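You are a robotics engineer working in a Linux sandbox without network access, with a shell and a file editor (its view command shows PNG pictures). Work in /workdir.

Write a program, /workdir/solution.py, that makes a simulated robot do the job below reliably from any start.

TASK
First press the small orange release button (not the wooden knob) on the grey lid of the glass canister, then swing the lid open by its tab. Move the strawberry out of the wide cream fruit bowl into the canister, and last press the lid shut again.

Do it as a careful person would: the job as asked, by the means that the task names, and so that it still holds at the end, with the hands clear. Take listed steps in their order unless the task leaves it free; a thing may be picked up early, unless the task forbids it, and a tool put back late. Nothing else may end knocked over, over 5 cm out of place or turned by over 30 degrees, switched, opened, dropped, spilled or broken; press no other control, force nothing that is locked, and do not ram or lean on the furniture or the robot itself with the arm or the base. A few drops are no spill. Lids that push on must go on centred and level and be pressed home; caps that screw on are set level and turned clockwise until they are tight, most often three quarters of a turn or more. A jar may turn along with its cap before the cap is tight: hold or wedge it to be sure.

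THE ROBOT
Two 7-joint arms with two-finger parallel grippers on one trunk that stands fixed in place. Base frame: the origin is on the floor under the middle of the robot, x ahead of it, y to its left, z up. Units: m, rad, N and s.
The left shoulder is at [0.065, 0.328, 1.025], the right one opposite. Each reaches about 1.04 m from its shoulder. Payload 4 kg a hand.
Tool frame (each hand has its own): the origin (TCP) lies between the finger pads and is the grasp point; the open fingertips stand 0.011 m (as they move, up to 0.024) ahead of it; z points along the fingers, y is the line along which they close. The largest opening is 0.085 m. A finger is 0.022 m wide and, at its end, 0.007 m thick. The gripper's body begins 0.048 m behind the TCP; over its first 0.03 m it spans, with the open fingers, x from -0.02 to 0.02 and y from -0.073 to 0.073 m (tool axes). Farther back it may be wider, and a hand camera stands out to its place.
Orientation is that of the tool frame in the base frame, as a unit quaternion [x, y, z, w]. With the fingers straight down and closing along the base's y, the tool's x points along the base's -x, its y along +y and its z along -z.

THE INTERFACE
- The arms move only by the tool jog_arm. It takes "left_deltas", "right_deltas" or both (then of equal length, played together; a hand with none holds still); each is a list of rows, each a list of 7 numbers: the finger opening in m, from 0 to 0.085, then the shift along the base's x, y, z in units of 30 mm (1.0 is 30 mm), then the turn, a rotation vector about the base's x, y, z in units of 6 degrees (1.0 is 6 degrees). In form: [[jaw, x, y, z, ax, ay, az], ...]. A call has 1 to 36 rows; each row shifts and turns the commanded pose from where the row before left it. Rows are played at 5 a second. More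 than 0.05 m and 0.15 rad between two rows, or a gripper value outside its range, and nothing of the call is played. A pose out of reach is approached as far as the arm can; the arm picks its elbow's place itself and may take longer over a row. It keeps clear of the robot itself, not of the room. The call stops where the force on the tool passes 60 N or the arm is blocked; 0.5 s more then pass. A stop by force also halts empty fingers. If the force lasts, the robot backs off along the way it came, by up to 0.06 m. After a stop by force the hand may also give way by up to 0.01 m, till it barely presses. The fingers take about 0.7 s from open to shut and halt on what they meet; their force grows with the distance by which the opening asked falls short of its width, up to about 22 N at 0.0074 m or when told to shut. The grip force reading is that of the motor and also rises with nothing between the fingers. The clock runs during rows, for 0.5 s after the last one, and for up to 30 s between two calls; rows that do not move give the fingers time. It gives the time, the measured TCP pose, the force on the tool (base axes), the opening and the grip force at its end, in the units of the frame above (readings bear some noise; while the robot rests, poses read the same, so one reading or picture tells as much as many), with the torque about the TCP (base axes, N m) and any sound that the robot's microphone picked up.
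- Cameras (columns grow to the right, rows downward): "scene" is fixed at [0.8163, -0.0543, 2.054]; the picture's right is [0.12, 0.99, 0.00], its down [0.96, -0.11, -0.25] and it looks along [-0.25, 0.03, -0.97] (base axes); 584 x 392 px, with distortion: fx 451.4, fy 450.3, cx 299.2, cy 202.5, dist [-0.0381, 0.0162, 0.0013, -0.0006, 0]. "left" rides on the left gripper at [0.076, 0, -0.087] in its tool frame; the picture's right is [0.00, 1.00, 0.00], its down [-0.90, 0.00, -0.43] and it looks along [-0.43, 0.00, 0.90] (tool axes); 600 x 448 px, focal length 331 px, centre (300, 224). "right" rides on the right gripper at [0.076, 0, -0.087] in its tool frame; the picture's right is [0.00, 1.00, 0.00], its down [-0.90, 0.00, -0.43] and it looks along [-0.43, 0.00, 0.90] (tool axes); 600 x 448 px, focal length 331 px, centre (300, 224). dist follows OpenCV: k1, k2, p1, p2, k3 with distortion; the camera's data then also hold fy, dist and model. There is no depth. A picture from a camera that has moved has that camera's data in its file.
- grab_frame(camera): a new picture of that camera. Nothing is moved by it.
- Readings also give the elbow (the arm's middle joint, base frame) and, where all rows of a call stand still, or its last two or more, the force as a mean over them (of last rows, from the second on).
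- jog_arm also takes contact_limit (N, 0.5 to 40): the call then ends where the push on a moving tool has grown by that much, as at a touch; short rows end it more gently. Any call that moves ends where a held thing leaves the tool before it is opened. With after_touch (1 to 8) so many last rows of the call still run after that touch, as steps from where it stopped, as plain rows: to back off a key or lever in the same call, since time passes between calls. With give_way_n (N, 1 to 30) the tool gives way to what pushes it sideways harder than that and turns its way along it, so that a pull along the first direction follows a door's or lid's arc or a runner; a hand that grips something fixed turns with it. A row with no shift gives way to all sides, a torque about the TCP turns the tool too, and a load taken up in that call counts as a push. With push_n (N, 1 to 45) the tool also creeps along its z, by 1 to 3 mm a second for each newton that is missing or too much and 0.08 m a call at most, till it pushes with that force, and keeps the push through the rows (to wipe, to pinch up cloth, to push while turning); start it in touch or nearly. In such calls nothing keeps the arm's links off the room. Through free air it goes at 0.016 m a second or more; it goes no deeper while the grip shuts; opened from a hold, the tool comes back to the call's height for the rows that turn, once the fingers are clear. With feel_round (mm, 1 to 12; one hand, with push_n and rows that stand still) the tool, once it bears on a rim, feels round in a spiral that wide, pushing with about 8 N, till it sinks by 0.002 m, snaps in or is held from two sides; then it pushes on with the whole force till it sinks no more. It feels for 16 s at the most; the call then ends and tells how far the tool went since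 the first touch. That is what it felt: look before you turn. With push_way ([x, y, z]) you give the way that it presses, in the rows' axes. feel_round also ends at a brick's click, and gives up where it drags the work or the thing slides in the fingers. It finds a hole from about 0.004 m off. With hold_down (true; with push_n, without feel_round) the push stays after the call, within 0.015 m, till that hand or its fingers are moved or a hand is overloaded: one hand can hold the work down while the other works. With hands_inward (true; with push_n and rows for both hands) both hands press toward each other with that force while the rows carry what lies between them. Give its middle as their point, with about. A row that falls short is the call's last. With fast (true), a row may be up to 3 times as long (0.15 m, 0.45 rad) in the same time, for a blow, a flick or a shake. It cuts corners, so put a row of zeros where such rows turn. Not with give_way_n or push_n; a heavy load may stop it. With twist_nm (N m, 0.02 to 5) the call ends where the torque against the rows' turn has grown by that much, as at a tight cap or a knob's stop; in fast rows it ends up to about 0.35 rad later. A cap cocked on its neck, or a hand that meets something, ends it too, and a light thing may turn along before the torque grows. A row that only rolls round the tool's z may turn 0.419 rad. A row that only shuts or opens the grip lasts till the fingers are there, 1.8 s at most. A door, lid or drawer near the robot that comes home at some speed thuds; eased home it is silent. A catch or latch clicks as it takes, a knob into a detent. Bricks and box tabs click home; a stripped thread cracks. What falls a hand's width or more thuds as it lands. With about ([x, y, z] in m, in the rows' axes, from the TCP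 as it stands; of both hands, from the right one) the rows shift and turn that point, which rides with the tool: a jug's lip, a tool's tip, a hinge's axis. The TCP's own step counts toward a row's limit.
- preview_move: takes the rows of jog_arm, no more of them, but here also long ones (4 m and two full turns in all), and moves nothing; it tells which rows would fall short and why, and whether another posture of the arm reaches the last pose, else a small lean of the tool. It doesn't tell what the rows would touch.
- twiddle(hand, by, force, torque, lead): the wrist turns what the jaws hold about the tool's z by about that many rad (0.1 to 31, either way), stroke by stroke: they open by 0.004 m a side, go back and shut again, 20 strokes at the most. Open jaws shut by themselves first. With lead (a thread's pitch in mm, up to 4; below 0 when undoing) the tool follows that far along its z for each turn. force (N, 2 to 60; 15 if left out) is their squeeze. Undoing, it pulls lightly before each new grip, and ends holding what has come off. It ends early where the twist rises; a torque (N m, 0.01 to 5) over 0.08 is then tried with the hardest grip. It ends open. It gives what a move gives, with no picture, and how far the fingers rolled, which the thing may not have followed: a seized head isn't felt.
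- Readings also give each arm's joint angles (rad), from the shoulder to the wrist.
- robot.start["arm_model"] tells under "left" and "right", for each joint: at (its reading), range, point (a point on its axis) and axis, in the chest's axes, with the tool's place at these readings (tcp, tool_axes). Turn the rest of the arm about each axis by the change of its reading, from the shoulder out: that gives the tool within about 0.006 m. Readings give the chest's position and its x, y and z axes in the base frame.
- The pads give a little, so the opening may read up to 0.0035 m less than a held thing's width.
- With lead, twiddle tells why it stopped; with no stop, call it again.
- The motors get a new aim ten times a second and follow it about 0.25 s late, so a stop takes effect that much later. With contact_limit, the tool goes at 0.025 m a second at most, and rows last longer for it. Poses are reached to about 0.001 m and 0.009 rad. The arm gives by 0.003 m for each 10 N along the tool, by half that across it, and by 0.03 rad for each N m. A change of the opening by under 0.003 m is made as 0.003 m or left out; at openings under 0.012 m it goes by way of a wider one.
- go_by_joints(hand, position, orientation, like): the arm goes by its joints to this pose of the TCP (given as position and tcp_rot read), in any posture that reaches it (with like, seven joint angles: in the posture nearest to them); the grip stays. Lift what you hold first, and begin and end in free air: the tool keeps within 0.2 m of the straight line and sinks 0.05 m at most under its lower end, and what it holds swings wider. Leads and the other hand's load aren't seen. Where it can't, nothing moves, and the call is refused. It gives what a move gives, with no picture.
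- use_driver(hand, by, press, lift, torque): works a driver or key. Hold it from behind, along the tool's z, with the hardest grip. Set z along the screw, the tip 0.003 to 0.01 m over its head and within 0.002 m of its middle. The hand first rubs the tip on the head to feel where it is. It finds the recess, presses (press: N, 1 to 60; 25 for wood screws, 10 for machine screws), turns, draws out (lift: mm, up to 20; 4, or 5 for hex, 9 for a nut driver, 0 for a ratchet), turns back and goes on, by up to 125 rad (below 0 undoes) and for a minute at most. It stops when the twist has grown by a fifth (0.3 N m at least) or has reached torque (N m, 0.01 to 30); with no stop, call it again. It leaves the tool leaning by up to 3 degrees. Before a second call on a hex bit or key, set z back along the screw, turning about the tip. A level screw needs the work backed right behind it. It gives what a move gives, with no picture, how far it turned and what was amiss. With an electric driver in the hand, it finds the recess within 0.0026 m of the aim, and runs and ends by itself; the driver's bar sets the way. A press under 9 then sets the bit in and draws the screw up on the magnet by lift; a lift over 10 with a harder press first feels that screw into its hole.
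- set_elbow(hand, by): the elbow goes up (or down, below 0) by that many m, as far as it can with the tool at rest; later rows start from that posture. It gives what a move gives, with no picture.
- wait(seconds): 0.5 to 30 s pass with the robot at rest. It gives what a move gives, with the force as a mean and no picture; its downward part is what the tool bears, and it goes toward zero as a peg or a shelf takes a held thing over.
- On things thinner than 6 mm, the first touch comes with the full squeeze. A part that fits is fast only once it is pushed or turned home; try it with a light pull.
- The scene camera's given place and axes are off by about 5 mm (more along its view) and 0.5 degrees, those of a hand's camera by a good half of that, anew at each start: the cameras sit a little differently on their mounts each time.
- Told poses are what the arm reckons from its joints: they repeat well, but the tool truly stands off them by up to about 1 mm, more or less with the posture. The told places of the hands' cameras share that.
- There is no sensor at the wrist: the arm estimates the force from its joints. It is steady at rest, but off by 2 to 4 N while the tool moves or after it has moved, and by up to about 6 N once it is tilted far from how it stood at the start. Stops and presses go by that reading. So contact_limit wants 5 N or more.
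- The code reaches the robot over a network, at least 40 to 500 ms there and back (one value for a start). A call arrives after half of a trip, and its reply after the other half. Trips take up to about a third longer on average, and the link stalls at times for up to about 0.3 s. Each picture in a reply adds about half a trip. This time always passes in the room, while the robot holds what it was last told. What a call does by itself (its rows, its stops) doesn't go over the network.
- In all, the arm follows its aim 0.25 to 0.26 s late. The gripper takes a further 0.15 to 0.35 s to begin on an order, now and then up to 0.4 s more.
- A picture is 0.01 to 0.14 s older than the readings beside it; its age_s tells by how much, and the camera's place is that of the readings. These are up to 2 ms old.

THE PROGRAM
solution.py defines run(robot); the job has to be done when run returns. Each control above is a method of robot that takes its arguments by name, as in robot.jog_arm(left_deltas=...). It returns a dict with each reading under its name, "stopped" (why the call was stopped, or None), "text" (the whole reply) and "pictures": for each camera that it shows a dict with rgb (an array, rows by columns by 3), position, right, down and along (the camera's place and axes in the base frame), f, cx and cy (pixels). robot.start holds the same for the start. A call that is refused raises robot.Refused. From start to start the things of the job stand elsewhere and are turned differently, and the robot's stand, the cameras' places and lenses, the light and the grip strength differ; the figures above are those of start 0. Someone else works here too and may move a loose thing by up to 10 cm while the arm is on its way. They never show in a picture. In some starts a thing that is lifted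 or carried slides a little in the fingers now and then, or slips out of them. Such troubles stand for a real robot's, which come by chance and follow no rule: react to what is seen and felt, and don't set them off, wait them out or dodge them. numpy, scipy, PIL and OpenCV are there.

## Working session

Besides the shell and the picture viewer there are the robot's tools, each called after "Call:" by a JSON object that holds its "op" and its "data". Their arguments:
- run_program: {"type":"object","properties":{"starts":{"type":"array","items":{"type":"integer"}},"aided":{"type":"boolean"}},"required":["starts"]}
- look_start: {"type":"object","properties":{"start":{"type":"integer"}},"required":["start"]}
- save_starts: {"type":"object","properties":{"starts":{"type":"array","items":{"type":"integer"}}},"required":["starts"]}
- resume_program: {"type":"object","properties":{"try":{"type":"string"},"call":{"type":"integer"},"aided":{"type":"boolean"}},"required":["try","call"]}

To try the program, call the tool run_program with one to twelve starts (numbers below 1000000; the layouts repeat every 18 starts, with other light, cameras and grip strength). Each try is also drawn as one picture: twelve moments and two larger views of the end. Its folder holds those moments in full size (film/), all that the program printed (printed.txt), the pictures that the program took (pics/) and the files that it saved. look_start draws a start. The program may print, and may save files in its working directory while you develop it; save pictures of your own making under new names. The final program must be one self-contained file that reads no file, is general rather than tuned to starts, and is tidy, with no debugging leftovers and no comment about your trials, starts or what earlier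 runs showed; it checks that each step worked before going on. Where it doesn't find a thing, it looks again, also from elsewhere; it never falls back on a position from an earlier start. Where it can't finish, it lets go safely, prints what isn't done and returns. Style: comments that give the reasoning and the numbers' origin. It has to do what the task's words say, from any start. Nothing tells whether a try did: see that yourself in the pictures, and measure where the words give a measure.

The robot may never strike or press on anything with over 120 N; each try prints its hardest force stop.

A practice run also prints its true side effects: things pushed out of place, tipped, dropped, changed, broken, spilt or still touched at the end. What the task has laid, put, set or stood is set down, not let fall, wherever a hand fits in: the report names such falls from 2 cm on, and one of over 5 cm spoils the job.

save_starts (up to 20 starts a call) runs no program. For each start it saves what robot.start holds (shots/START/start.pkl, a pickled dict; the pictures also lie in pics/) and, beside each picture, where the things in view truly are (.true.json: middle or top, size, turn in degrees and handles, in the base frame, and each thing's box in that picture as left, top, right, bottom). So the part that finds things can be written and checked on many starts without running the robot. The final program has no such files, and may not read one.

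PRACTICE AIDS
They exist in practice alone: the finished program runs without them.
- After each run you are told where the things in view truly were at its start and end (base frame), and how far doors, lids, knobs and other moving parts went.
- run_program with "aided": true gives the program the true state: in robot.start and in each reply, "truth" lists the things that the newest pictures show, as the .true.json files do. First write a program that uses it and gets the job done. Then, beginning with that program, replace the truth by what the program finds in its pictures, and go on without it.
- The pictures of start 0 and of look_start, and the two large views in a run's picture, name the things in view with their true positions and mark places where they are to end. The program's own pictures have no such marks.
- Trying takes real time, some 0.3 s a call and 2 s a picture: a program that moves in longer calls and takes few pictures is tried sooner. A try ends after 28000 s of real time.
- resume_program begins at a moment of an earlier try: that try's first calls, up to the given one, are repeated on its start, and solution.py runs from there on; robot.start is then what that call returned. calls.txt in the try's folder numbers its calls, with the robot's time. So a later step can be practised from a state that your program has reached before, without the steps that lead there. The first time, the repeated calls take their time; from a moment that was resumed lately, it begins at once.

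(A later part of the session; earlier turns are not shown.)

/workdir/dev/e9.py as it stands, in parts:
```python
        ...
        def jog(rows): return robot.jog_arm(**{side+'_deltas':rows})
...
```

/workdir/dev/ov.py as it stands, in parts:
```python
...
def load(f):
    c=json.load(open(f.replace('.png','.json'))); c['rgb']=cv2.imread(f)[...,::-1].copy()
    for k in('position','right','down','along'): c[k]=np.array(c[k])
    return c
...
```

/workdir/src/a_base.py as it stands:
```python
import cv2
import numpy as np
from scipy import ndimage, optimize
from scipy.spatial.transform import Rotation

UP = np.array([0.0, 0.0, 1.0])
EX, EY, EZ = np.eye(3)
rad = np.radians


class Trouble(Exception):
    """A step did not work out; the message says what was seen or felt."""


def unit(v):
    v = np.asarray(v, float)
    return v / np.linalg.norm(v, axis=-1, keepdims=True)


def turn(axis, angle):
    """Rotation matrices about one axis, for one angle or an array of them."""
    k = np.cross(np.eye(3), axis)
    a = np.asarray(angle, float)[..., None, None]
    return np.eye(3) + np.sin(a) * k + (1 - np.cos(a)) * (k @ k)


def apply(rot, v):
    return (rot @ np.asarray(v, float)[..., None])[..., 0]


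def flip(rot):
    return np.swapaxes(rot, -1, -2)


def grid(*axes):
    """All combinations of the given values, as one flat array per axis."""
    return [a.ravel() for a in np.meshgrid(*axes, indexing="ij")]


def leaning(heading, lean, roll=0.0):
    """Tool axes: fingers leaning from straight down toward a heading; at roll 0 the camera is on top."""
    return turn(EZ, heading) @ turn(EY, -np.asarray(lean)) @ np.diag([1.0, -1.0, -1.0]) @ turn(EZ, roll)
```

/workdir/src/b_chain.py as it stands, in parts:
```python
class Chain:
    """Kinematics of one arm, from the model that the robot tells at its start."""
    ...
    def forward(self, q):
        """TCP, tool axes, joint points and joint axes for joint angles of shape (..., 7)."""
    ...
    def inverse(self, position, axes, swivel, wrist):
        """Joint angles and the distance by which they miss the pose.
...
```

```bash
cd /workdir && head -26 runs/015_start0/printed.txt
```

```text
left GO [0.62, 0.35, 1.3] like [-0.07  0.03  0.    1.37 -0.07  0.87  0.08] got [ 0.26  0.02  0.34  1.38 -0.08  0.87  0.1 ] sw -0.02 t 11.4
   still [ 0.26  0.02  0.34  1.38 -0.08  0.87  0.1 ] -0.02
   jog [ 0.25  0.03  0.34  1.37 -0.09  0.88  0.1 ] -0.02 16.4
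   jog [ 0.25  0.03  0.33  1.37 -0.08  0.87  0.1 ] -0.02 19.6
   jog [ 0.24  0.03  0.32  1.37 -0.08  0.87  0.1 ] -0.02 22.8
left GO [0.62, 0.35, 1.3] like [-1.15  0.44 -1.76  1.34  0.87  1.08 -0.53] got [-1.16  0.42 -1.72  1.33  0.82  1.06 -0.5 ] sw 0.72 t 29.1
   still [-1.16  0.42 -1.72  1.33  0.82  1.06 -0.5 ] 0.72
   jog [-1.16  0.4  -1.7   1.34  0.8   1.05 -0.49] 0.69 34.0
   jog [-1.17  0.39 -1.69  1.34  0.77  1.03 -0.47] 0.67 37.2
   jog [-1.17  0.39 -1.68  1.33  0.77  1.03 -0.47] 0.67 40.4
left GO [0.62, 0.35, 1.3] like [ 1.25  0.32  1.85  1.4  -0.77  1.07  0.59] got [ 1.27  0.3   1.83  1.4  -0.73  1.05  0.57] sw -0.6 t 50.6
   still [ 1.27  0.3   1.83  1.4  -0.73  1.05  0.57] -0.6
   jog [ 1.28  0.29  1.82  1.4  -0.71  1.04  0.56] -0.58 55.8
   jog [ 1.29  0.27  1.8   1.4  -0.68  1.02  0.53] -0.54 59.0
   jog [ 1.31  0.25  1.79  1.4  -0.63  1.    0.5 ] -0.5 62.1
left GO [0.65, 0.3, 1.2] like [-1.    0.36 -0.82  2.02 -2.02  0.74  2.55] got [-1.    0.36 -0.83  2.02 -2.01  0.74  2.55] sw 0.31 t 69.8
   still [-1.    0.36 -0.83  2.02 -2.01  0.74  2.55] 0.31
   jog [-1.    0.36 -0.83  2.02 -2.02  0.74  2.55] 0.31 74.8
   jog [-1.    0.37 -0.83  2.02 -2.02  0.73  2.56] 0.31 78.0
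   jog [-1.01  0.37 -0.83  2.02 -2.02  0.73  2.56] 0.31 81.2
left GO [0.65, 0.3, 1.2] like [-1.    0.36 -0.82  2.02  1.12 -0.74 -0.59] got [-1.    0.36 -0.83  2.02  1.12 -0.74 -0.59] sw 0.31 t 93.5
   still [-1.    0.36 -0.83  2.02  1.12 -0.74 -0.59] 0.31
   jog [-0.99  0.36 -0.82  2.02  1.12 -0.74 -0.59] 0.3 98.5
   jog [-0.99  0.36 -0.81  2.01  1.13 -0.74 -0.59] 0.3 101.7
   jog [-0.99  0.36 -0.8   2.02  1.12 -0.75 -0.59] 0.3 104.9
left GO [0.6, 0.25, 1.2] like [-0.74  0.81 -0.68  1.23 -0.99  1.55  1.87] got [-0.75  0.81 -0.7   1.23 -0.98  1.54  1.86] sw 0.53 t 112.9
```

```bash
cd /workdir && cat >> src/b_chain.py <<'EOF'

    def follow(self, q, position, axes):
        """Postures along poses (..., K), the joints moving as little as they can, as they do in a jog."""
        postures, miss = [], 0.0
        for k in range(position.shape[-2]):
            for _ in range(3):
                tcp, tool, points, pivots = self.forward(q)
                twist = 0.5 * np.cross(flip(tool), flip(axes[..., k, :, :])).sum(-2)
                error = np.concatenate([position[..., k, :] - tcp, self.hand * twist], -1)
                rates = np.concatenate([np.cross(pivots, tcp[..., None, :] - points), self.hand * pivots], -1)
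                step = rates @ np.linalg.solve(flip(rates) @ rates + 1e-4 * np.eye(6), error[..., None])
                q = q + step[..., 0]
            postures.append(q)
            miss = np.maximum(miss, np.linalg.norm(error, axis=-1))
        return np.stack(postures, -2), miss

    def margin(self, q):
        return np.minimum(q - self.low, self.high - q).min(-1)

    def link_balls(self, q):
        """Balls (x, y, z, radius) that fill the upper arm and the forearm."""
        points = self.forward(q)[2]
        t = np.linspace(0, 1, 6)[:, None]
        centres = [points[..., [a], :] * (1 - t) + points[..., [b], :] * t for a, b in ((1, 3), (3, 5))]
        centres = np.concatenate(centres, -2)
        return np.concatenate([centres, np.full(centres.shape[:-1] + (1,), 0.06)], -1)


def tip_reach(opening):
    """How far the fingertips stand ahead of the TCP: they swing on 57.5 mm links (11 mm open, 24 mm shut)."""
    return np.sqrt(0.0575 ** 2 - (opening / 2 - 0.0055) ** 2) - 0.033


PAD_BALLS = 36


def hand_shape(opening):
    """Balls (x, y, z, radius) that fill the hand, in tool axes; the first PAD_BALLS are the two pads.

    The sizes are the gripper's data, filled in from pictures of one hand taken by the other.
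    """
    half, tip = opening / 2, tip_reach(opening)
    joint = np.array([half + 0.0077, tip - 0.0445])
    swing = np.arctan2(joint[1] + 0.0775, joint[0] - 0.0132) - 0.99
    knuckle = (0.0306 + 0.0317 * np.cos(swing), -0.0835 + 0.0317 * np.sin(swing))
    links = [  # from (y, z), to (y, z), at these x, radius, number
        ((half + 0.0035, tip - 0.0035), (half + 0.0035, tip - 0.034), (-0.0075, 0, 0.0075), 0.004, 6),
        ((half + 0.008, tip - 0.014), (half + 0.010, tip - 0.036), (-0.005, 0.005), 0.006, 4),
        (joint, (0.0132, -0.0775), (-0.013, 0.013), 0.007, 5),
        (joint + (0.018, -0.0065), knuckle, (-0.007, 0.007), 0.007, 8),
        (knuckle, (0.0306, -0.0835), (0,), 0.012, 3),
        ((0.016, -0.088), (0.016, -0.088), (-0.008, 0.008), 0.026, 1),  # palm
        ((0.009, -0.089), (0.006, -0.11), (-0.052,), 0.011, 2),  # cable box
        ((0.012, -0.102), (0.012, -0.102), (0.05, 0.082), 0.028, 1),  # camera
        ((0.025, -0.165), (0.025, -0.2), (0.056,), 0.03, 2),  # housing on the wrist
    ]
    balls = [(x, s * y, z, r) for a, b, xs, r, n in links for y, z in np.linspace(a, b, n) for x in xs for s in (-1, 1)]
    return np.array(balls + [(0, 0, z, 0.046) for z in np.linspace(-0.11, -0.29, 6)])


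def place(balls, position, axes):
    """Balls given in tool axes, for tool poses of any shape."""
    centres = position[..., None, :] + balls[:, :3] @ flip(axes)
    return np.concatenate([centres, np.broadcast_to(balls[:, 3:], centres.shape[:-1] + (1,))], -1)


def ball_gap(these, those):
    """Least gap from each set of balls (..., M, 4) to one other set."""
    a, b = these[..., :3], those[:, :3]
    squares = (a ** 2).sum(-1)[..., None] + (b ** 2).sum(-1) - 2 * a @ b.T
    return (np.sqrt(np.abs(squares)) - those[:, 3] - these[..., 3:]).min((-1, -2))
EOF
cat > src/c_world.py <<'EOF'
# The things' own sizes, measured in close pictures. The lid's frame has its origin in the middle of the lid,
# x toward the tab and z up out of its top. A part is (middle, half sizes, round or not).
LID_PARTS = {
    "disc": ((0, 0, 0), (0.062, 0.062, 0.009), True),
    "tab": ((0.072, 0, 0), (0.012, 0.014, 0.0035), False),
    "hinge": ((-0.063, 0, -0.012), (0.004, 0.015, 0.014), False),
    "display": ((0.0345, -0.008, 0.0093), (0.0085, 0.023, 0.0003), False),
    "button": ((0.024, 0.033, 0.0115), (0.008, 0.008, 0.0025), True),
    "collar": ((-0.016, 0, 0.015), (0.016, 0.016, 0.006), True),
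    "rod": ((-0.016, 0, 0.038), (0.007, 0.007, 0.017), True),
    "knob": ((-0.016, 0, 0.0605), (0.021, 0.021, 0.0055), True),
}
HINGE = np.array([-0.067, 0.0, -0.002])
LID_TOP = 0.009
BUTTON_TOP = np.array([0.024, 0.033, 0.014])
GLASS_RADIUS, GLASS_RIM, GLASS_FOOT = 0.057, -0.011, -0.141  # mid wall; heights from the lid's middle
BOTTOM = 0.006  # thickness of the bottoms of the glass and of the bowl
BOWL_WALL = np.array([[0.100, 0.002], [0.152, 0.062]])  # (radius, height) of the wall's foot and rim
BERRY_WIDTH, BERRY_HEIGHT = 0.029, 0.033


def part_distance(points, part):
    middle, half, is_round = part
    x, y, z = np.moveaxis(np.abs(points - middle), -1, 0)
    out = [np.hypot(x, y) - half[0], z - half[2]] if is_round else [x - half[0], y - half[1], z - half[2]]
    return np.sqrt(sum(np.maximum(d, 0) ** 2 for d in out)) + np.minimum(np.max(out, 0), 0)


def wall_distance(points, centre, wall):
    """Distance to the line between two (radius, height) pairs, turned about an upright axis."""
    d = points - centre
    d = np.stack([np.hypot(d[..., 0], d[..., 1]), d[..., 2]], -1) - wall[0]
    run = wall[1] - wall[0]
    return np.linalg.norm(d - np.clip(d @ run / (run @ run), 0, 1)[..., None] * run, axis=-1)


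def lid_frame(centre, yaw, angle):
    """Origin and axes of the lid, swung open by angle on a canister whose shut lid has its middle at centre."""
    body, swing = turn(EZ, yaw), turn(-EY, angle)
    return centre + apply(body, HINGE - swing @ HINGE), body @ swing


class World:
    """What the pictures have told so far."""

    def __init__(self):
        self.centre, self.yaw, self.angle = None, 0.0, 0.0
        self.bowl = None  # x, y of its middle
        self.berry = None

    @property
    def counter(self):
        return self.centre[2] + GLASS_FOOT

    def lid(self, angle=None):
        return lid_frame(self.centre, self.yaw, self.angle if angle is None else angle)

    def gap(self, balls, angle=None, touch=()):
        """Least gap of each set of balls to the things; the pads may meet those named in touch."""
        points = balls[..., :3]
        origin, axes = self.lid(angle)
        local = (points - origin[..., None, :]) @ axes
        gaps = {name: part_distance(local, part) for name, part in LID_PARTS.items() if name != "display"}
        glass = np.array([[GLASS_RADIUS, GLASS_FOOT], [GLASS_RADIUS, GLASS_RIM - 0.002]])
        gaps["glass"] = wall_distance(points, self.centre, glass) - 0.002
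        gaps["counter"] = points[..., 2] - self.counter - BOTTOM
        if self.bowl is not None:
            gaps["bowl"] = wall_distance(points, np.append(self.bowl, self.counter), BOWL_WALL) - BOTTOM
        for name in touch:
            gaps[name][..., :PAD_BALLS] = 1.0
        return (np.min(list(gaps.values()), 0) - balls[..., 3]).min(-1)
EOF
python3 - <<'EOF'
import json,pickle
for s in range(18):
    for c in ('scene','left','right'):
        T={t['name']:t for t in json.load(open(f'/workdir/shots/{s}/pics/000_{c}.true.json'))['things']}
        if 'stoneware fruit bowl' in T: print(s,c,T['stoneware fruit bowl'],T.get('hulled strawberry',{}).get('centre'))
EOF
```

```text
6 scene {'name': 'stoneware fruit bowl', 'centre': [0.743, 0.177, 0.948], 'size': [0.316, 0.308, 0.067], 'yaw': -45.0, 'tilt': 0, 'foot_top_z': [0.914, 0.981], 'box': [93, 108, 240, 248]} [0.701, 0.135, 0.936]
6 left {'name': 'stoneware fruit bowl', 'centre': [0.743, 0.177, 0.948], 'size': [0.316, 0.308, 0.067], 'yaw': -45.0, 'tilt': 0, 'foot_top_z': [0.914, 0.981], 'box': [145, 360, 295, 448]} [0.701, 0.135, 0.936]
6 right {'name': 'stoneware fruit bowl', 'centre': [0.743, 0.177, 0.948], 'size': [0.316, 0.308, 0.067], 'yaw': -45.0, 'tilt': 0, 'foot_top_z': [0.914, 0.981]} [0.701, 0.135, 0.936]
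```

```bash
cd /workdir && cat > src/e_arm.py <<'EOF'
OPEN, SHUT = 0.085, 0.0


class Arm:
    """One arm: its latest readings and the calls that move it."""

    def __init__(self, robot, side):
        self.robot, self.side = robot, side
        self.chain = Chain(robot.start, side)
        self.other = None
        self.jaw = OPEN
        self.read(robot.start)

    def read(self, reply):
        self.position = np.array(reply[self.side + "_position"])
        self.axes = Rotation.from_quat(reply[self.side + "_tcp_rot"]).as_matrix()
        self.q = np.array(reply[self.side + "_joint angles"])
        self.force = np.array(reply[self.side + "_wrist_force"])
        self.opening = reply[self.side + "_gripper_width"]
        self.squeeze = reply[self.side + "_finger_force"]

    def call(self, method, **arguments):
        try:
            reply = getattr(self.robot, method)(**arguments)
        except self.robot.Refused as refusal:
            raise Trouble(f"the {self.side} arm refused a move: {refusal}")
        self.read(reply)
        self.other.read(reply)
        return reply

    def balls(self, q=None):
        q = self.q if q is None else q
        hand = place(hand_shape(self.jaw), *self.chain.forward(q)[:2])
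        return np.concatenate([hand, self.chain.link_balls(q)], -2)

    def jog(self, rows, **options):
        return self.call("jog_arm", **{self.side + "_deltas": rows}, **options)

    def rows(self, positions, axes, step):
        """Jog rows from the first pose through the others, at most step metres and 0.1 rad each."""
        rows = []
        for k in range(1, len(positions)):
            shift = positions[k] - positions[k - 1]
            twist = Rotation.from_matrix(axes[k] @ axes[k - 1].T).as_rotvec()
            n = int(max(np.linalg.norm(shift) / step, np.linalg.norm(twist) / 0.1)) + 1
            rows += [[self.jaw] + (shift / 0.03 / n).tolist() + (twist / rad(6) / n).tolist()] * n
        return rows

    def trace(self, positions, axes, step=0.012, **options):
        """Move along poses; the first is the one that was last asked of the arm."""
        rows = self.rows(positions, axes, step)
        for first in range(0, len(rows), 36):
            reply = self.jog(rows[first:first + 36], **options)
            if reply["stopped"]:
                raise Trouble(f"the {self.side} hand was stopped: {reply['stopped']}")

    def move(self, position, axes=None, step=0.012, **options):
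        """Straight move of an unloaded hand, which therefore stands where it was last asked to."""
        self.trace([self.position, position], [self.axes, self.axes if axes is None else axes], step, **options)
        if np.linalg.norm(self.position - position) > 0.006:
            raise Trouble(f"the {self.side} hand fell short of its aim")

    def shift(self, by, step=0.012):
        self.trace([np.zeros(3), by], [self.axes] * 2, step)

    def grip(self, opening):
        if opening != self.jaw:
            self.jaw = opening
            self.jog([[opening, 0, 0, 0, 0, 0, 0]] * 2)

    def push_down(self, force, rows, hold=False):
        """Press straight down for some rows (0.2 s each); with hold the push stays afterwards."""
        still = [[self.jaw, 0, 0, 0, 0, 0, 0]] * rows
        return self.jog(still, push_n=force, push_way=[0, 0, -1], hold_down=hold)

    def hop(self, q):
        position, axes = self.chain.forward(q)[:2]
        reply = self.call("go_by_joints", hand=self.side, position=position.tolist(),
                          orientation=Rotation.from_matrix(axes).as_quat().tolist(), like=q.tolist())
        if reply["stopped"]:
            raise Trouble(f"the {self.side} arm was stopped: {reply['stopped']}")
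EOF
cat > src/f_plan.py <<'EOF'
ARM_GAP = 0.03  # kept between the two arms
FREE_GAP = 0.025  # kept to the things on long moves: the postures are followed to about 0.03 rad
JOINT_GAP = 0.12  # kept to the joints' limits, since jogs fall short near them
STANDOFF = 0.065  # a last look is taken this far from a touch: the hand's camera then sees the whole lid


def lacking(value, wanted):
    return np.maximum(wanted - value, 0)


def gap_cost(gap, need):
    """Cost of passing near things: forbidden under need, and 1 for each 5 mm short of need + 10 mm."""
    return np.where(gap < need, np.inf, lacking(gap, need + 0.01) / 0.005)


def best_plan(world, arm, position, axes, cost, avoid=None):
    """The cheapest of N ways through K tool poses that this arm can follow, or None.

    A way is tried with several elbow places and both bends of the wrist. Postures near a joint's limit or far
    from the present one cost extra. avoid holds balls of the other arm.
    """
    chain = arm.chain
    way, swivel, wrist = grid(np.flatnonzero(np.isfinite(cost)), (-0.4, 0.0, 0.4, 0.8), (1, -1))
    q, miss = chain.inverse(position[way, 0], axes[way, 0], swivel, wrist)
    total = cost[way] + 0.4 * np.abs(swivel - 0.2) + 0.15 * np.linalg.norm(q - arm.q, axis=-1)
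    usable = np.flatnonzero((miss < 0.002) & (chain.margin(q) > JOINT_GAP))
    usable = usable[np.argsort(total[usable])][:3000]
    way = way[usable]
    postures, miss = chain.follow(q[usable], position[way], axes[way])
    margin = chain.margin(postures).min(-1)
    total = total[usable] + 4 * lacking(margin, 0.5) + 4 * lacking(np.abs(postures[..., 5]).min(-1), 0.25)
    total[(miss > 0.002) | (margin < JOINT_GAP)] = np.inf
    for i in np.argsort(total)[:np.isfinite(total).sum()]:
        if world.gap(chain.link_balls(postures[i])).min() < FREE_GAP:
            continue
        if avoid is None or ball_gap(arm.balls(postures[i]), avoid).min() > ARM_GAP:
            return SimpleNamespace(arm=arm, way=way[i], q=postures[i], cost=total[i],
                                   position=position[way[i]], axes=axes[way[i]])
    return None


def cheapest(plans, what):
    plans = [plan for plan in plans if plan]
    if not plans:
        raise Trouble(f"no arm can get at {what}")
    return min(plans, key=lambda plan: plan.cost)


def hand_gap(world, opening, position, axes, angle=None, touch=()):
    return world.gap(place(hand_shape(opening), position, axes), angle, touch)


def plan_view(world, arm, target, avoid=None):
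    """A pose from which the hand's camera sees target, above the fingers, obliquely and from 0.25 to 0.4 m."""
    heading, lean, roll, back = grid(rad(np.arange(-180, 180, 15)), rad([25, 40, 55, 70]),
                                     rad([-60, -30, 0, 30, 60]), (0.18, 0.23, 0.3))
    axes = leaning(heading, lean, roll)
    position = target - back[:, None] * axes[..., 2]
    hand = place(hand_shape(OPEN), position, axes)
    cost = gap_cost(world.gap(hand), 0.05) + 2 * np.abs(lean - rad(48)) + 0.5 * np.abs(roll) + 6 * back
    # Each arm keeps to its own side, so that the two views differ and the arms leave each other room.
    cost += 5 * lacking(-arm.chain.outward * np.sin(heading), 0.6)
    if avoid is not None:
        cost += gap_cost(ball_gap(hand, avoid) / 5, ARM_GAP / 5)
    return best_plan(world, arm, position[:, None], axes[:, None], cost, avoid)


def plan_press(world, arm, spot, touch, avoid=None, angles=(0.0,)):
    """Shut fingertips come down on a spot of the lid; the hand stays clear of the lid at all these angles."""
    heading, lean, roll = grid(rad(np.arange(-180, 180, 15)), rad([10, 20, 30, 40, 50, 60]),
                               rad(np.arange(-135, 180, 45)))
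    axes = leaning(heading, lean, roll)
    # The shut fingers end in a face of 22 x 14 mm, of which the lowest edge or corner does the pressing.
    edge = -np.array([0.011, 0.007, 0.0]) * np.tanh(6 * axes[:, 2]) + tip_reach(SHUT) * EZ
    origin, lid = world.lid()
    at = origin + lid @ spot - apply(axes, edge)
    position = np.stack([at + 0.012 * UP - STANDOFF * axes[..., 2], at + 0.012 * UP, at], 1)
    gap = np.min([hand_gap(world, SHUT, at, axes, world.angle + angle, touch) for angle in angles]
                 + [hand_gap(world, SHUT, position[:, 1] - back * axes[..., 2], axes, None, touch)
                    for back in (0.0, 0.02, 0.04)], 0)
    cost = gap_cost(gap, 0.004) + 0.8 * np.abs(roll) + np.abs(lean - rad(30))
    cost += gap_cost(hand_gap(world, SHUT, position[:, 0], axes), 0.012)
    if avoid is not None:
        cost += gap_cost(ball_gap(place(hand_shape(SHUT), at, axes), avoid) / 3, ARM_GAP / 3)
    return best_plan(world, arm, position, np.stack([axes] * 3, 1), cost, avoid)


# The tab is 7 mm thick. The fingers go round it wide apart and then hold it loosely, so that it can slide
# between them and a small error in the hinge's place does not drag the light canister about.
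FORK_WIDE, FORK_NARROW = 0.032, 0.014
WIDE_OPEN = rad(97)  # the lid stops at 100 degrees


def fork_poses(world, fork, angles):
    """Tool poses that keep the fork (position and axes in the lid's frame) on the tab at these lid angles."""
    origin, lid = world.lid(np.asarray(angles))
    return origin + apply(lid, fork[0][..., None, :]), lid @ fork[1][..., None, :, :]


def plan_fork(world, arm, end):
    """One finger above the tab and one below, all the way from the lid's present angle to end."""
    slant, side = grid(rad(np.arange(0, 181, 10)), (1, -1))  # the fingers point along y at 0, at the hinge at 90
    along = np.stack([-np.sin(slant), np.cos(slant), 0 * slant], -1)
    closing = side[:, None] * EZ
    axes = np.stack([np.cross(closing, along), closing, along], -1)
    # The pads' nearest corner stays 6 mm off the lid's edge, and their ends reach across the tab.
    tip = np.stack([0.068 + 0.011 * np.abs(np.cos(slant)), 0.016 * np.cos(slant) ** 3, 0 * slant], -1)
    local = tip - tip_reach(FORK_NARROW) * along
    angles = np.linspace(world.angle, end, 9)
    position, turned = fork_poses(world, (local, axes), angles)
    gap = [hand_gap(world, FORK_NARROW, position, turned, angles, ("tab", "disc", "glass")).min(-1)]
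    for k in (0, -1):
        gap += [hand_gap(world, FORK_WIDE, position[:, k] - back * turned[:, k, :, 2], turned[:, k], angles[k],
                         ("tab", "disc", "glass")) for back in np.linspace(0, STANDOFF, 5)]
    away = position - STANDOFF * turned[..., 2]
    position = np.concatenate([away[:, :1], position, away[:, -1:]], 1)
    turned = np.concatenate([turned[:, :1], turned, turned[:, -1:]], 1)
    plan = best_plan(world, arm, position, turned, gap_cost(np.min(gap, 0), 0.004))
    if plan:
        plan.fork = local[plan.way], axes[plan.way]
    return plan


# The berry is soft (it dents from 7 N on) and gives about 3 N for each mm, so the fingers stop 2 mm into it.
BERRY_WIDE, BERRY_HOLD, BERRY_LOOSE = 0.052, BERRY_WIDTH - 0.002, BERRY_WIDTH + 0.005
BERRY_IN_HAND = np.array([0.0, 0.0, 0.017])  # near the fingertips, to get it as low into the glass as can be


def plan_pick(world, arm):
    """The pads close level on the berry's sides, with the hand as upright as the reach allows."""
    heading, lean, roll = grid(rad(np.arange(-180, 180, 10)), rad(np.arange(5, 61, 5)), rad([-30, -15, 0, 15, 30]))
    axes = leaning(heading, lean, roll)
    at = world.berry - apply(axes, BERRY_IN_HAND)
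    # A leaning pad's lower corner is lifted till it is 5 mm above what the berry lies on.
    lowest = place(hand_shape(BERRY_HOLD), at, axes)[:, :PAD_BALLS, 2].min(-1) - 0.005
    raised = lacking(lowest, world.berry[2] - BERRY_HEIGHT / 2 + 0.005)
    at = at + raised[:, None] * UP
    back = unit(UP - axes[..., 2])
    position = np.stack([at + 1.2 * STANDOFF * back, at + 0.03 * back, at], 1)
    gap = hand_gap(world, BERRY_WIDE, position, axes[:, None], None, ("counter",)).min(-1)
    cost = gap_cost(gap, 0.005) + 2 * lean + 10 * np.abs(axes[:, 2, 1]) + 200 * raised
    return best_plan(world, arm, position, np.stack([axes] * 3, 1), cost)


def plan_drop(world, arm):
    """The hand goes as deep into the open glass as it fits: its knuckles are wider than the mouth."""
    heading, lean, roll = grid(rad(np.arange(-180, 180, 15)), rad([3, 8, 14, 20, 27, 35, 45]),
                               rad(np.arange(-90, 91, 22.5)))
    axes = leaning(heading, lean, roll)
    mouth = world.centre + GLASS_RIM * UP
    miss = arm.chain.inverse(mouth + 0 * axes[..., 2], axes, 0 * lean, 1)[1]
    axes = axes[miss < 0.002]
    depths = np.arange(-0.06, 0.045, 0.004)  # of the TCP, along the fingers, from the middle of the mouth
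    path = mouth + depths[:, None] * axes[:, None, :, 2]
    gaps = np.minimum.accumulate(hand_gap(world, BERRY_LOOSE, path, axes[:, None]), axis=1)
    last = np.maximum((gaps > 0.004).sum(1) - 1, 0)
    at = path[np.arange(len(path)), last]
    fall = (at + apply(axes, BERRY_IN_HAND))[:, 2] - BERRY_HEIGHT / 2 - world.counter - BOTTOM
    cost = np.where(depths[last] > 0, fall / 0.004, np.inf) + gap_cost(gaps[:, 5], 0.012)
    plan = best_plan(world, arm, np.stack([path[:, 0], (path[:, 0] + at) / 2, at], 1), np.stack([axes] * 3, 1), cost)
    if plan:
        plan.fall = fall[plan.way]
    return plan


def plan_route(world, arm, goal):
    """Postures that lead to goal in straight runs of the joints, clear of the things and of the robot."""
    chain, other = arm.chain, arm.other.balls()
    hand = len(hand_shape(arm.jaw))

    def room(q):
        balls = arm.balls(q)
        x, y, z = np.moveaxis(balls[..., :hand, :3], -1, 0)
        # The hand stays ahead of the trunk and near the robot, where the room is known to be free.
        inside = np.min([x - 0.2, 0.75 - np.abs(y), 1.8 - z], 0).min(-1)
        return np.min([world.gap(balls), ball_gap(balls, other) - ARM_GAP / 2, inside], 0)

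    ends = room(np.array([arm.q, goal]))

    def need(q):
        # Close to its ends a way may have as little room as they have themselves.
        near = [gap - 0.003 + 0.05 * np.abs(q - end).max(-1) for gap, end in zip(ends, (arm.q, goal))]
        return np.minimum(np.min(near, 0), FREE_GAP)

    def free(a, b):
        q = np.linspace(a, b, int(np.abs(b - a).max() / 0.04) + 2)
        return (room(q) > need(q)).all()

    if free(arm.q, goal):
        return [goal]
    random = np.random.default_rng(0)
    leaving, arriving = [], []
    for spread in (0.15, 0.3, 0.5, 0.8):
        vias = arm.q + random.random((300, 1)) * (goal - arm.q) + random.normal(0, spread, (300, 7))
        vias = vias[(chain.margin(vias) > JOINT_GAP) & (room(vias) > 2 * FREE_GAP)]
        length = np.linalg.norm(vias - arm.q, axis=1) + np.linalg.norm(vias - goal, axis=1)
        for via in vias[np.argsort(length)][:50]:
            out, on = free(arm.q, via), free(via, goal)
            if out and on:
                return [via, goal]
            leaving += [via] * int(out)
            arriving += [via] * int(on)
    for first in leaving[:15]:
        for second in arriving[:15]:
            if free(first, second):
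                return [first, second, goal]
    raise Trouble(f"the {arm.side} arm has no free way")
EOF
sed -i 's/^import cv2$/from types import SimpleNamespace\n\nimport cv2/' src/a_base.py
cat > dev/off.py <<'EOF'
import sys,pickle,time,json,glob
for f in ('a_base','b_chain','c_world','e_arm','f_plan'): exec(open(f'/workdir/src/{f}.py').read())
np.set_printoptions(precision=2,suppress=True,linewidth=220)
def truth_world(T):
    w=World(); lid=T['canister lid']; pv=np.array(lid['pivot']); ax=np.array(lid['axis'])
    u=np.cross(UP,ax); w.yaw=np.arctan2(u[1],u[0]); w.angle=rad(lid['now'])
    w.centre=np.array(lid['centre'])-lid_frame(np.zeros(3),w.yaw,w.angle)[0]
    b=T.get('hulled strawberry')
    if b:
        w.berry=np.array(b['centre']); a=rad(b['yaw']+90); w.bowl=w.berry[:2]+0.06*np.array([np.cos(a),np.sin(a)])
    return w
def setup(s):
    st=pickle.load(open(f'/workdir/shots/{s}/start.pkl','rb'))
    T={t['name']:t for t in json.load(open(f'/workdir/shots/{s}/pics/000_scene.true.json'))['things']}
    rb=SimpleNamespace(start=st); L,R=Arm(rb,'left'),Arm(rb,'right'); L.other,R.other=R,L
    return truth_world(T),L,R
EOF
cat > dev/t.py <<'EOF'
exec(open('dev/off.py').read())
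def show(tag,p,t):
    if p is None: print('  ',tag,None); return
    z=p.axes[-1 if 'fork' not in tag else 0][:,2]
    print('  ',tag,p.arm.side,'cost %.1f'%p.cost,'head %.0f lean %.0f'%(np.degrees(np.arctan2(z[1],z[0])),np.degrees(np.arccos(-z[2]))),'camz %.2f'%p.axes[0][2,0],'q',p.q[0],'margin %.2f'%p.arm.chain.margin(p.q).min(),getattr(p,'fall',''),'way',p.way,'t %.1f'%(time.time()-t))
for s in map(int,sys.argv[1:]):
    w,L,R=setup(s); print(s,w.centre,round(np.degrees(w.yaw)),w.berry,w.bowl)
    for a in (L,R):
        t=time.time(); p=plan_view(w,a,w.centre+0.02*UP); show('view',p,t); t=time.time(); r=plan_route(w,a,p.q[0]); print('      route',len(r),'%.1f'%(time.time()-t)); a.q=p.q[0]
    for a in (L,R):
        t=time.time(); show('button',plan_press(w,a,BUTTON_TOP,('button','disc')),t)
    for a in (L,R):
        t=time.time(); p=plan_fork(w,a,WIDE_OPEN); show('fork',p,t)
        if p:
            t=time.time(); a.jaw=FORK_WIDE; a.other.jaw=SHUT; show('  hold',plan_press(w,a.other,np.array([-0.05,0,LID_TOP]),('disc','hinge'),a.balls(p.q[:3]).reshape(-1,4),(0,rad(10))),t)
    w.angle=WIDE_OPEN
    for a in (L,R):
        t=time.time(); show('pick',plan_pick(w,a),t)
        t=time.time(); show('drop',plan_drop(w,a),t)
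EOF
python3 dev/t.py 0 4 7 15
```

```text
0 [0.68 0.09 1.05] -77 [ 0.89 -0.04  0.94] [ 0.94 -0.09]
   view left cost 1.9 head -45 lean 55 camz 0.82 q [-0.14  0.08  0.    1.78 -1.01  0.88  1.44] margin 0.75  way 576 t 0.2
      route 1 0.0
   view right cost 1.9 head 60 lean 55 camz 0.82 q [ 0.18  0.28  0.    1.53 -0.97  0.87  1.35] margin 1.00  way 996 t 0.2
      route 1 0.0
   button left cost 2.7 head 45 lean 60 camz 0.87 q [ 1.02  0.91  0.47  0.68 -2.46 -1.54  1.63] margin 0.50  way 668 t 0.3
   button right cost 1.5 head 60 lean 40 camz 0.64 q [ 0.34  0.63  0.    0.84 -0.47  1.14  0.79] margin 0.79  way 696 t 0.2
   fork left cost 2.2 head 23 lean 90 camz 0.00 q [ 1.03  0.9  -0.    1.5  -1.46 -1.47  2.31] margin 0.51  way 3 t 0.1
     hold None
   fork right cost 2.9 head 13 lean 90 camz 0.00 q [ 0.38  0.78 -0.58  2.11 -0.54 -1.5  -1.06] margin 0.42  way 1 t 0.1
     hold left cost 3.2 head -45 lean 50 camz 0.54 q [-0.06  0.23 -0.    1.64 -0.89  0.83  0.54] margin 0.88  way 408 t 0.7
   pick None
   drop left cost 20.8 head 45 lean 35 camz 0.57 q [ 0.69  0.77 -0.    0.75 -2.53 -1.57  1.68] margin 0.48 0.08046798253846332 way 679 t 1.1
   pick right cost 4.0 head 30 lean 35 camz 0.57 q [ 0.27  1.04  0.    0.4  -0.16  1.11  0.28] margin 0.36  way 1292 t 0.4
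   drop right cost 18.0 head 60 lean 27 camz 0.45 q [ 0.48  0.75  0.    0.69 -0.26  1.3   0.59] margin 0.65 0.07096873250827707 way 193 t 0.4
4 [ 0.59 -0.06  1.05] -167 [0.82 0.1  0.94] [0.88 0.1 ]
   view left cost 1.9 head -45 lean 55 camz 0.82 q [-1.18  0.27 -1.84  1.9   0.15  0.36  0.14] margin 0.63  way 576 t 0.2
      route 1 0.0
   view right cost 1.9 head 45 lean 40 camz 0.64 q [-1.14  0.24 -1.59  1.53 -0.03  0.96  0.43] margin 1.00  way 921 t 0.2
      route 1 0.0
   button left cost 1.5 head -15 lean 30 camz 0.50 q [ 0.54  0.54 -0.63  0.98  0.69  1.34 -0.82] margin 0.70  way 479 t 0.3
   button right cost 1.2 head 45 lean 30 camz 0.50 q [-0.46  0.33 -1.01  1.37  0.14  1.08  0.29] margin 0.96  way 647 t 0.3
   fork left cost 2.7 head -77 lean 90 camz 0.00 q [-0.32  0.78 -0.58  2.11  1.34 -1.09  1.36] margin 0.43  way 1 t 0.1
     hold None
   fork right cost 3.6 head 103 lean 90 camz 0.00 q [-0.48  0.99 -0.48  1.42 -0.99  1.62  0.71] margin 0.16  way 37 t 0.1
     hold None
   pick left cost 1.3 head -20 lean 25 camz 0.42 q [ 0.15  0.93 -0.46  0.61  0.4   1.22 -0.07] margin 0.58  way 982 t 0.4
   drop left cost 18.2 head -30 lean 27 camz 0.45 q [ 0.28  0.53 -0.69  1.21  0.53  1.08 -0.45] margin 0.96 0.07096873250827707 way 418 t 0.9
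   pick None
   drop right cost 18.0 head 45 lean 27 camz 0.45 q [-0.19  0.43 -0.83  1.4   0.24  0.98  0.18] margin 1.06 0.07096873250827707 way 715 t 1.5
7 [ 0.69 -0.16  1.05] 113 [0.89 0.17 0.94] [0.93 0.22]
   view left cost 1.9 head -45 lean 55 camz 0.82 q [-0.14  0.38 -0.96  1.56  0.46  0.41 -0.17] margin 0.97  way 576 t 0.1
      route 1 0.0
   view right cost 1.8 head 60 lean 55 camz 0.82 q [-0.4   0.38 -0.    1.38 -0.98  1.36  1.66] margin 0.68  way 996 t 0.1
      route 1 0.0
   button left cost 1.3 head -45 lean 30 camz 0.50 q [ 0.51  0.74 -0.5   0.58  0.34  1.34  0.  ] margin 0.55  way 395 t 0.2
   button right cost 1.3 head 30 lean 30 camz 0.50 q [ 0.19  0.29 -0.    1.27 -0.19  1.09  0.38] margin 0.95  way 605 t 0.3
   fork None
   fork right cost 2.4 head -27 lean 90 camz 0.00 q [ 1.03  0.81 -0.    1.72  1.63  1.53 -0.97] margin 0.51  way 26 t 0.0
     hold None
   pick left cost 2.6 head -10 lean 30 camz 0.50 q [ 0.08  0.98 -0.45  0.53  0.44  1.15 -0.14] margin 0.49  way 1047 t 0.3
   drop left cost 18.9 head -45 lean 27 camz 0.45 q [ 0.63  0.91 -0.    0.38 -0.07  1.39  0.15] margin 0.32 0.07096873250827707 way 58 t 0.2
   pick None
   drop right cost 18.3 head -15 lean 27 camz 0.45 q [ 0.42  0.5  -0.    1.14  0.32  1.15 -0.77] margin 0.90 0.07096873250827707 way 301 t 1.1
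15 [ 0.64 -0.09  1.05] 158 [0.93 0.1  0.94] [0.99 0.1 ]
   view left cost 1.9 head -45 lean 55 camz 0.82 q [-0.68  0.29 -1.39  1.77  0.27  0.37  0.03] margin 0.76  way 576 t 0.2
      route 1 0.0
   view right cost 2.0 head 45 lean 40 camz 0.64 q [-0.89  0.28 -1.24  1.42 -0.09  1.01  0.55] margin 1.03  way 921 t 0.1
      route 1 0.0
   button left cost 1.3 head -45 lean 30 camz 0.50 q [ 0.36  0.56 -0.61  0.93  0.35  1.2  -0.07] margin 0.84  way 395 t 0.2
   button right cost 1.2 head 45 lean 30 camz 0.50 q [-0.4   0.37 -0.91  1.3   0.11  1.11  0.36] margin 0.93  way 647 t 0.3
   fork None
   fork right cost 2.5 head 68 lean 90 camz 0.00 q [-0.65  0.79 -0.58  2.09 -1.6   1.14  1.26] margin 0.44  way 37 t 0.0
     hold None
   pick None
   drop left cost 18.1 head -45 lean 27 camz 0.45 q [ 0.33  0.66 -0.57  0.95  0.34  1.14 -0.  ] margin 0.91 0.07096873250827707 way 166 t 0.5
   pick None
   drop right cost 18.0 head 30 lean 27 camz 0.45 q [-0.13  0.47 -0.77  1.33  0.37  1.   -0.11] margin 1.04 0.07096873250827707 way 580 t 1.3
```

```bash
cd /workdir && cat > dev/t.py <<'EOF'
exec(open('dev/off.py').read())
np.set_printoptions(precision=4)
w=World(); w.centre=np.array([0,0,1.055]); w.angle=WIDE_OPEN
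for op in (0.029,0.034):
  for need in (0.002,0.004):
    for lean_ in (0,5,10,15,20,25,30):
        heading,roll,ox,oy=grid(rad(np.arange(0,181,30)),rad(np.arange(-90,91,30)),np.arange(-0.02,0.021,0.01),np.arange(-0.02,0.021,0.01))
        if lean_==0: heading,roll,ox,oy=grid(rad(np.arange(0,181,15)),[0],np.arange(-0.02,0.021,0.005),np.arange(-0.02,0.021,0.005))
        axes=leaning(heading,rad(lean_),roll)
        mouth=w.centre+GLASS_RIM*UP+np.stack([ox,oy,0*ox],-1)
        depths=np.arange(0.0,0.06,0.003)
        path=mouth[:,None]+depths[:,None]*axes[:,None,:,2]
        gaps=np.minimum.accumulate(hand_gap(w,op,path,axes[:,None]),axis=1)
        last=np.maximum((gaps>need).sum(1)-1,0); at=path[np.arange(len(path)),last]
        fall=(at+apply(axes,BERRY_IN_HAND))[:,2]-BERRY_HEIGHT/2-w.counter-BOTTOM
        i=np.argmin(fall); print(op,need,lean_,'fall %.3f'%fall[i],np.degrees([heading[i],roll[i]]),ox[i].round(3),oy[i].round(3),'centred %.3f'%fall[(abs(ox)+abs(oy))<1e-6].min())
    break
print(hand_shape(0.029)[hand_shape(0.029)[:,1]>0.04])
EOF
time python3 dev/t.py
```

```text
0.029 0.002 0 fall 0.052 [30.  0.] 0.0 0.0 centred 0.052
0.029 0.002 5 fall 0.055 [60. 30.] 0.0 0.0 centred 0.055
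0.029 0.002 10 fall 0.061 [30. 30.] 0.01 0.0 centred 0.064
0.029 0.002 15 fall 0.062 [90. 60.] 0.0 0.01 centred 0.071
0.029 0.002 20 fall 0.063 [60. 30.] 0.01 0.01 centred 0.075
0.029 0.002 25 fall 0.068 [180.   0.] 0.01 0.0 centred 0.070
0.029 0.002 30 fall 0.064 [150.   0.] 0.0 0.0 centred 0.064
0.034 0.002 0 fall 0.058 [0. 0.] 0.0 0.0 centred 0.058
0.034 0.002 5 fall 0.061 [60. 30.] 0.0 0.0 centred 0.061
0.034 0.002 10 fall 0.064 [30. 60.] 0.01 0.0 centred 0.067
0.034 0.002 15 fall 0.062 [90. 90.] 0.0 0.01 centred 0.077
0.034 0.002 20 fall 0.066 [90. 60.] 0.0 0.01 centred 0.077
0.034 0.002 25 fall 0.070 [150. -30.] 0.01 0.01 centred 0.070
0.034 0.002 30 fall 0.069 [150.   0.] 0.0 0.0 centred 0.069
[[-0.007   0.0402 -0.0272  0.007 ]
 [ 0.007   0.0402 -0.0272  0.007 ]
 [-0.007   0.043  -0.0334  0.007 ]
 [ 0.007   0.043  -0.0334  0.007 ]
 [-0.007   0.0457 -0.0396  0.007 ]
 [ 0.007   0.0457 -0.0396  0.007 ]
 [-0.007   0.0485 -0.0457  0.007 ]
 [ 0.007   0.0485 -0.0457  0.007 ]
 [-0.007   0.0512 -0.0519  0.007 ]
 [ 0.007   0.0512 -0.0519  0.007 ]
 [-0.007   0.054  -0.0581  0.007 ]
 [ 0.007   0.054  -0.0581  0.007 ]
 [-0.007   0.0567 -0.0643  0.007 ]
 [ 0.007   0.0567 -0.0643  0.007 ]
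 [-0.007   0.0595 -0.0705  0.007 ]
 [ 0.007   0.0595 -0.0705  0.007 ]
 [ 0.      0.0595 -0.0705  0.012 ]
 [ 0.      0.045  -0.077   0.012 ]]
real	0m18.204s
user	0m14.439s
sys	0m3.911s
```

```bash
cd /workdir && cat > dev/t.py <<'EOF'
exec(open('dev/off.py').read())
np.set_printoptions(precision=3)
w=World(); w.centre=np.array([0,0,1.055])
for spot in ([-0.05,0,LID_TOP],[-0.046,-0.02,LID_TOP]):
 for ang in (0,6,10):
  print(spot,ang)
  for roll in (0,45,90):
    for lean in (30,40,50,60):
        heading=rad(np.arange(-120,121,15)); axes=leaning(heading,rad(lean),rad(roll))
        edge = -np.array([0.011, 0.007, 0.0]) * np.tanh(6 * axes[:, 2]) + tip_reach(SHUT) * EZ
        at=w.centre+spot-apply(axes,edge)
        print('  ',roll,lean,np.round(1000*hand_gap(w,SHUT,at,axes,rad(ang),('disc','hinge'))).astype(int))
EOF
python3 dev/t.py | awk 'NR<=13 || (NR>26 && NR<=39) || NR>65'
```

```text
[-0.05, 0, 0.009] 0
   0 30 [-12 -12 -11  -8  -1   2   0  -1   0  -1   0   2  -1  -8 -11 -12 -12]
   0 40 [-12 -12  -7   1   7   4   3   2   3   2   3   4   7   1  -7 -12 -12]
   0 50 [-11  -8   1   7   8   6   5   5   6   5   5   6   8   7   1  -8 -11]
   0 60 [-4  1  6  6  6  6  6  6  6  6  6  6  6  6  6  1 -4]
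   45 30 [-8 -7 -7 -7 -6 -2 -1  1 -1 -2 -2 -2  0 -5 -8 -8 -8]
   45 40 [-8 -8 -8 -3  3  6  7  5  3  1  1  0  0  1 -5 -6 -9]
   45 50 [-11  -9  -2   6   6   6   6   6   6   5   3   2   2   3   2  -2  -7]
   45 60 [-10  -2   4   4   4   4   4   4   4   4   4   4   3   3   2   0  -4]
   90 30 [-7 -7 -5 -1  0  0  1  3  5  3  1  0  0 -1 -5 -7 -7]
   90 40 [-9 -4  0  3  4  4  4  4  4  4  4  4  4  3  0 -4 -9]
   90 50 [-5  0  2  2  2  2  2  2  2  2  2  2  2  2  2  0 -5]
   90 60 [-3  0  0  0  0  0  0  0  0  0  0  0  0  0  0  0 -3]
[-0.05, 0, 0.009] 10
   0 30 [-12 -12 -10  -8  -7  -7  -6  -4  -3  -4  -6  -7  -7  -8 -10 -12 -12]
   0 40 [-11 -10  -5  -5  -2   0  -2  -2  -2  -2  -2   0  -2  -5  -5 -10 -11]
   0 50 [-7 -2 -1  1  2  1  0  0  1  0  0  1  2  1 -1 -2 -7]
   0 60 [-5 -1  1  2  2  3  2  3  4  3  2  3  2  2  1 -1 -5]
   45 30 [-11 -10 -10 -11 -11  -8  -8  -7  -7  -7  -8  -8  -8  -8 -11 -12 -11]
   45 40 [-11 -11 -10  -9  -7  -7  -4  -1  -3  -4  -4  -4  -4  -7  -8  -8  -8]
   45 50 [-11 -10  -8  -4   0   4   4   2   0  -2  -2  -2  -3  -2  -4  -5  -7]
   45 60 [-10  -5   1   2   2   3   3   3   3   2   1  -1  -2  -1  -3  -5  -6]
   90 30 [-12 -12 -10  -9  -9  -9  -9  -8  -8  -8  -9  -9  -9  -9 -10 -12 -12]
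   90 40 [-10  -9  -9  -8  -6  -3  -1   1   2   1  -1  -3  -6  -8  -9  -9 -10]
   90 50 [-12  -9  -4  -1  -1   0   0   1   1   1   0   0  -1  -1  -4  -9 -12]
   90 60 [-10  -6  -4  -3  -3  -2  -2  -1  -1  -1  -2  -2  -3  -3  -4  -6 -10]
[-0.046, -0.02, 0.009] 10
   0 30 [-11 -10 -11 -12 -11 -12  -9  -5  -4  -2  -1  -1  -1  -1  -3  -5  -7]
   0 40 [-11 -11 -10 -10  -9  -6  -2   1   2   1   1   1   1   2   3   2  -1]
   0 50 [-11 -10 -11  -7  -3   0   4   4   3   3   3   3   3   3   2   2   2]
   0 60 [-12  -7  -5   0   2   2   3   3   4   3   3   2   2   1   1   0   0]
   45 30 [-11  -9 -10 -11 -11 -11 -12 -11  -8  -7  -7  -5  -4  -4  -5  -6  -7]
   45 40 [-11 -12 -11 -10 -10 -11  -8  -6  -3   0   2  -1  -2  -1  -1   0  -2]
   45 50 [-12 -11 -11 -12 -11  -6  -1   3   3   3   3   2   1   1   0   0   0]
   45 60 [-12 -11 -11 -11  -4   2   2   2   2   2   1   1   0   0  -1  -1  -3]
   90 30 [-12 -12 -12 -11 -10  -8  -8  -9  -8  -7  -5  -3  -4  -6  -8  -8  -9]
   90 40 [-11 -10 -10 -11  -9  -7  -5  -2   1   2   1   1   0   0  -1  -1  -3]
   90 50 [-12 -12 -12 -11  -7  -2   0   0   0   0   0  -1  -1  -2  -3  -3  -3]
   90 60 [-15 -11 -10  -7  -3  -3  -2  -2  -2  -2  -2  -3  -3  -4  -5  -5  -6]
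```

```bash
cd /workdir && python3 - <<'EOF'
import re
s=open('src/f_plan.py').read()
a=s.index('def plan_press'); b=s.index('# The tab is 7 mm')
s=s[:a]+'''def plan_press(world, arm, spots, avoid=None, swing=0.0):
    """Shut fingertips come down on one of these spots of the lid, the earlier the better.

    The rest of the hand stays clear of the knob, also when the lid swings up under it.
    """
    spot, heading, lean, roll = grid(np.arange(len(spots)), rad(np.arange(-180, 180, 15)), rad([15, 30, 40, 50, 60]),
                                     rad([-90, -45, 0, 45, 90]))
    axes = leaning(heading, lean, roll)
    # The shut fingers end in a face of 22 x 14 mm, of which the lowest edge or corner does the pressing.
    edge = -np.array([0.011, 0.007, 0.0]) * np.tanh(6 * axes[:, 2]) + tip_reach(SHUT) * EZ
    origin, lid = world.lid()
    at = origin + np.array(spots)[spot] @ lid.T - apply(axes, edge)
    position = np.stack([at + HOVER * UP - STANDOFF * axes[..., 2], at + HOVER * UP, at], 1)
    touch = ("disc", "hinge", "button")
    gap = np.min([hand_gap(world, SHUT, at, axes, world.angle + swing, touch)]
                 + [hand_gap(world, SHUT, position[:, 1] - back * axes[..., 2], axes, None, touch)
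                    for back in (0.0, 0.025, 0.05)], 0)
    cost = gap_cost(gap, 0.003) + 0.8 * np.abs(roll) + 1.5 * np.abs(lean - rad(30)) + 0.2 * spot
    if avoid is not None:
        cost += gap_cost(ball_gap(place(hand_shape(SHUT), at, axes), avoid) / 3, ARM_GAP / 3)
    plan = best_plan(world, arm, position, np.stack([axes] * 3, 1), cost, avoid)
    if plan:
        plan.spot = np.array(spots[spot[plan.way]])
    return plan


# The light canister would tip before its catch lets go, so one hand holds it down while the other lifts the tab.
# It presses near the hinge, where it hardly hinders the lid, and leaves before the knob swings round to it.
HOLD_SPOTS = [(-0.052 * np.cos(a), 0.052 * np.sin(a), LID_TOP) for a in rad([0, 18, -18, 36, -36])]
HELD_SWING = rad(8)

'''+s[b:]
s=s.replace("STANDOFF = 0.065 ","HOVER = 0.012  # a fingertip stops this far above its spot before it presses\nSTANDOFF = 0.065 ")
s=s.replace('''grid(rad(np.arange(-180, 180, 10)), rad(np.arange(5, 61, 5)), rad([-30, -15, 0, 15, 30]))''','''grid(rad(np.arange(-180, 180, 7.5)), rad(np.arange(5, 56, 2.5)), rad([-20, 0, 20]))''')
s=s.replace("cost = gap_cost(gap, 0.005) + 2 * lean","cost = gap_cost(gap, -0.002) + gap_cost(gap + 0.008, 0.006) + 2 * lean")
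s=s.replace("[:, :PAD_BALLS, 2].min(-1) - 0.005","[:, :FINGER_BALLS, 2].min(-1) - 0.005")
s=s.replace("BERRY_WIDTH + 0.005","BERRY_WIDTH + 0.003").replace("rad([3, 8, 14, 20, 27, 35, 45])","rad([2, 7, 13, 20, 27, 35, 45])").replace("np.arange(-0.06, 0.045, 0.004)","np.arange(-0.06, 0.05, 0.004)").replace("gaps > 0.004","gaps > 0.003").replace("hand_gap(world, BERRY_LOOSE, path","hand_gap(world, BERRY_WIDTH + 0.001, path")
open('src/f_plan.py','w').write(s)
for f in ('b_chain','c_world'):
    s=open(f'src/{f}.py').read().replace('PAD_BALLS = 36','FINGER_BALLS = 52').replace('PAD_BALLS are the two pads','FINGER_BALLS are the fingers\' ends').replace('PAD_BALLS','FINGER_BALLS').replace('the pads may meet','the fingers\' ends may meet'); open(f'src/{f}.py','w').write(s)
EOF
cat > dev/t.py <<'EOF'
exec(open('dev/off.py').read())
def show(tag,p,t):
    if p is None: return
    z=p.axes[-1 if 'fork' not in tag else 0][:,2]
    print('  ',tag,p.arm.side,'cost %.1f'%p.cost,'head %.0f lean %.0f'%(np.degrees(np.arctan2(z[1],z[0])),np.degrees(np.arccos(-z[2]))),'camz %.2f'%p.axes[0][2,0],'margin %.2f'%p.arm.chain.margin(p.q).min(),np.round(getattr(p,'fall',getattr(p,'spot',p.way)),3),'t %.1f'%(time.time()-t))
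for s in map(int,sys.argv[1:]):
    w,L,R=setup(s); print(s,w.centre,round(np.degrees(w.yaw)),w.berry,w.bowl)
    for a in (L,R):
        p=plan_view(w,a,w.centre+0.02*UP); r=plan_route(w,a,p.q[0]); a.q=p.q[0]
    for a in (L,R):
        t=time.time(); p=plan_fork(w,a,WIDE_OPEN); show('fork',p,t)
        if p:
            t=time.time(); a.jaw=FORK_WIDE; a.other.jaw=SHUT; show('  hold',plan_press(w,a.other,HOLD_SPOTS,a.balls(p.q[:3]).reshape(-1,4),HELD_SWING),t)
    w.angle=WIDE_OPEN
    for a in (L,R):
        t=time.time(); p=plan_pick(w,a); show('pick',p,t)
        if p: t=time.time(); print('      gap',hand_gap(w,BERRY_WIDE,p.position[-1],p.axes[-1],None,('counter',)).round(4)); show('  drop',plan_drop(w,a),t)
EOF
python3 dev/t.py $(seq 0 17)
```

```text
bash:  2922 Killed                     python3 dev/t.py $(seq 0 17)
```

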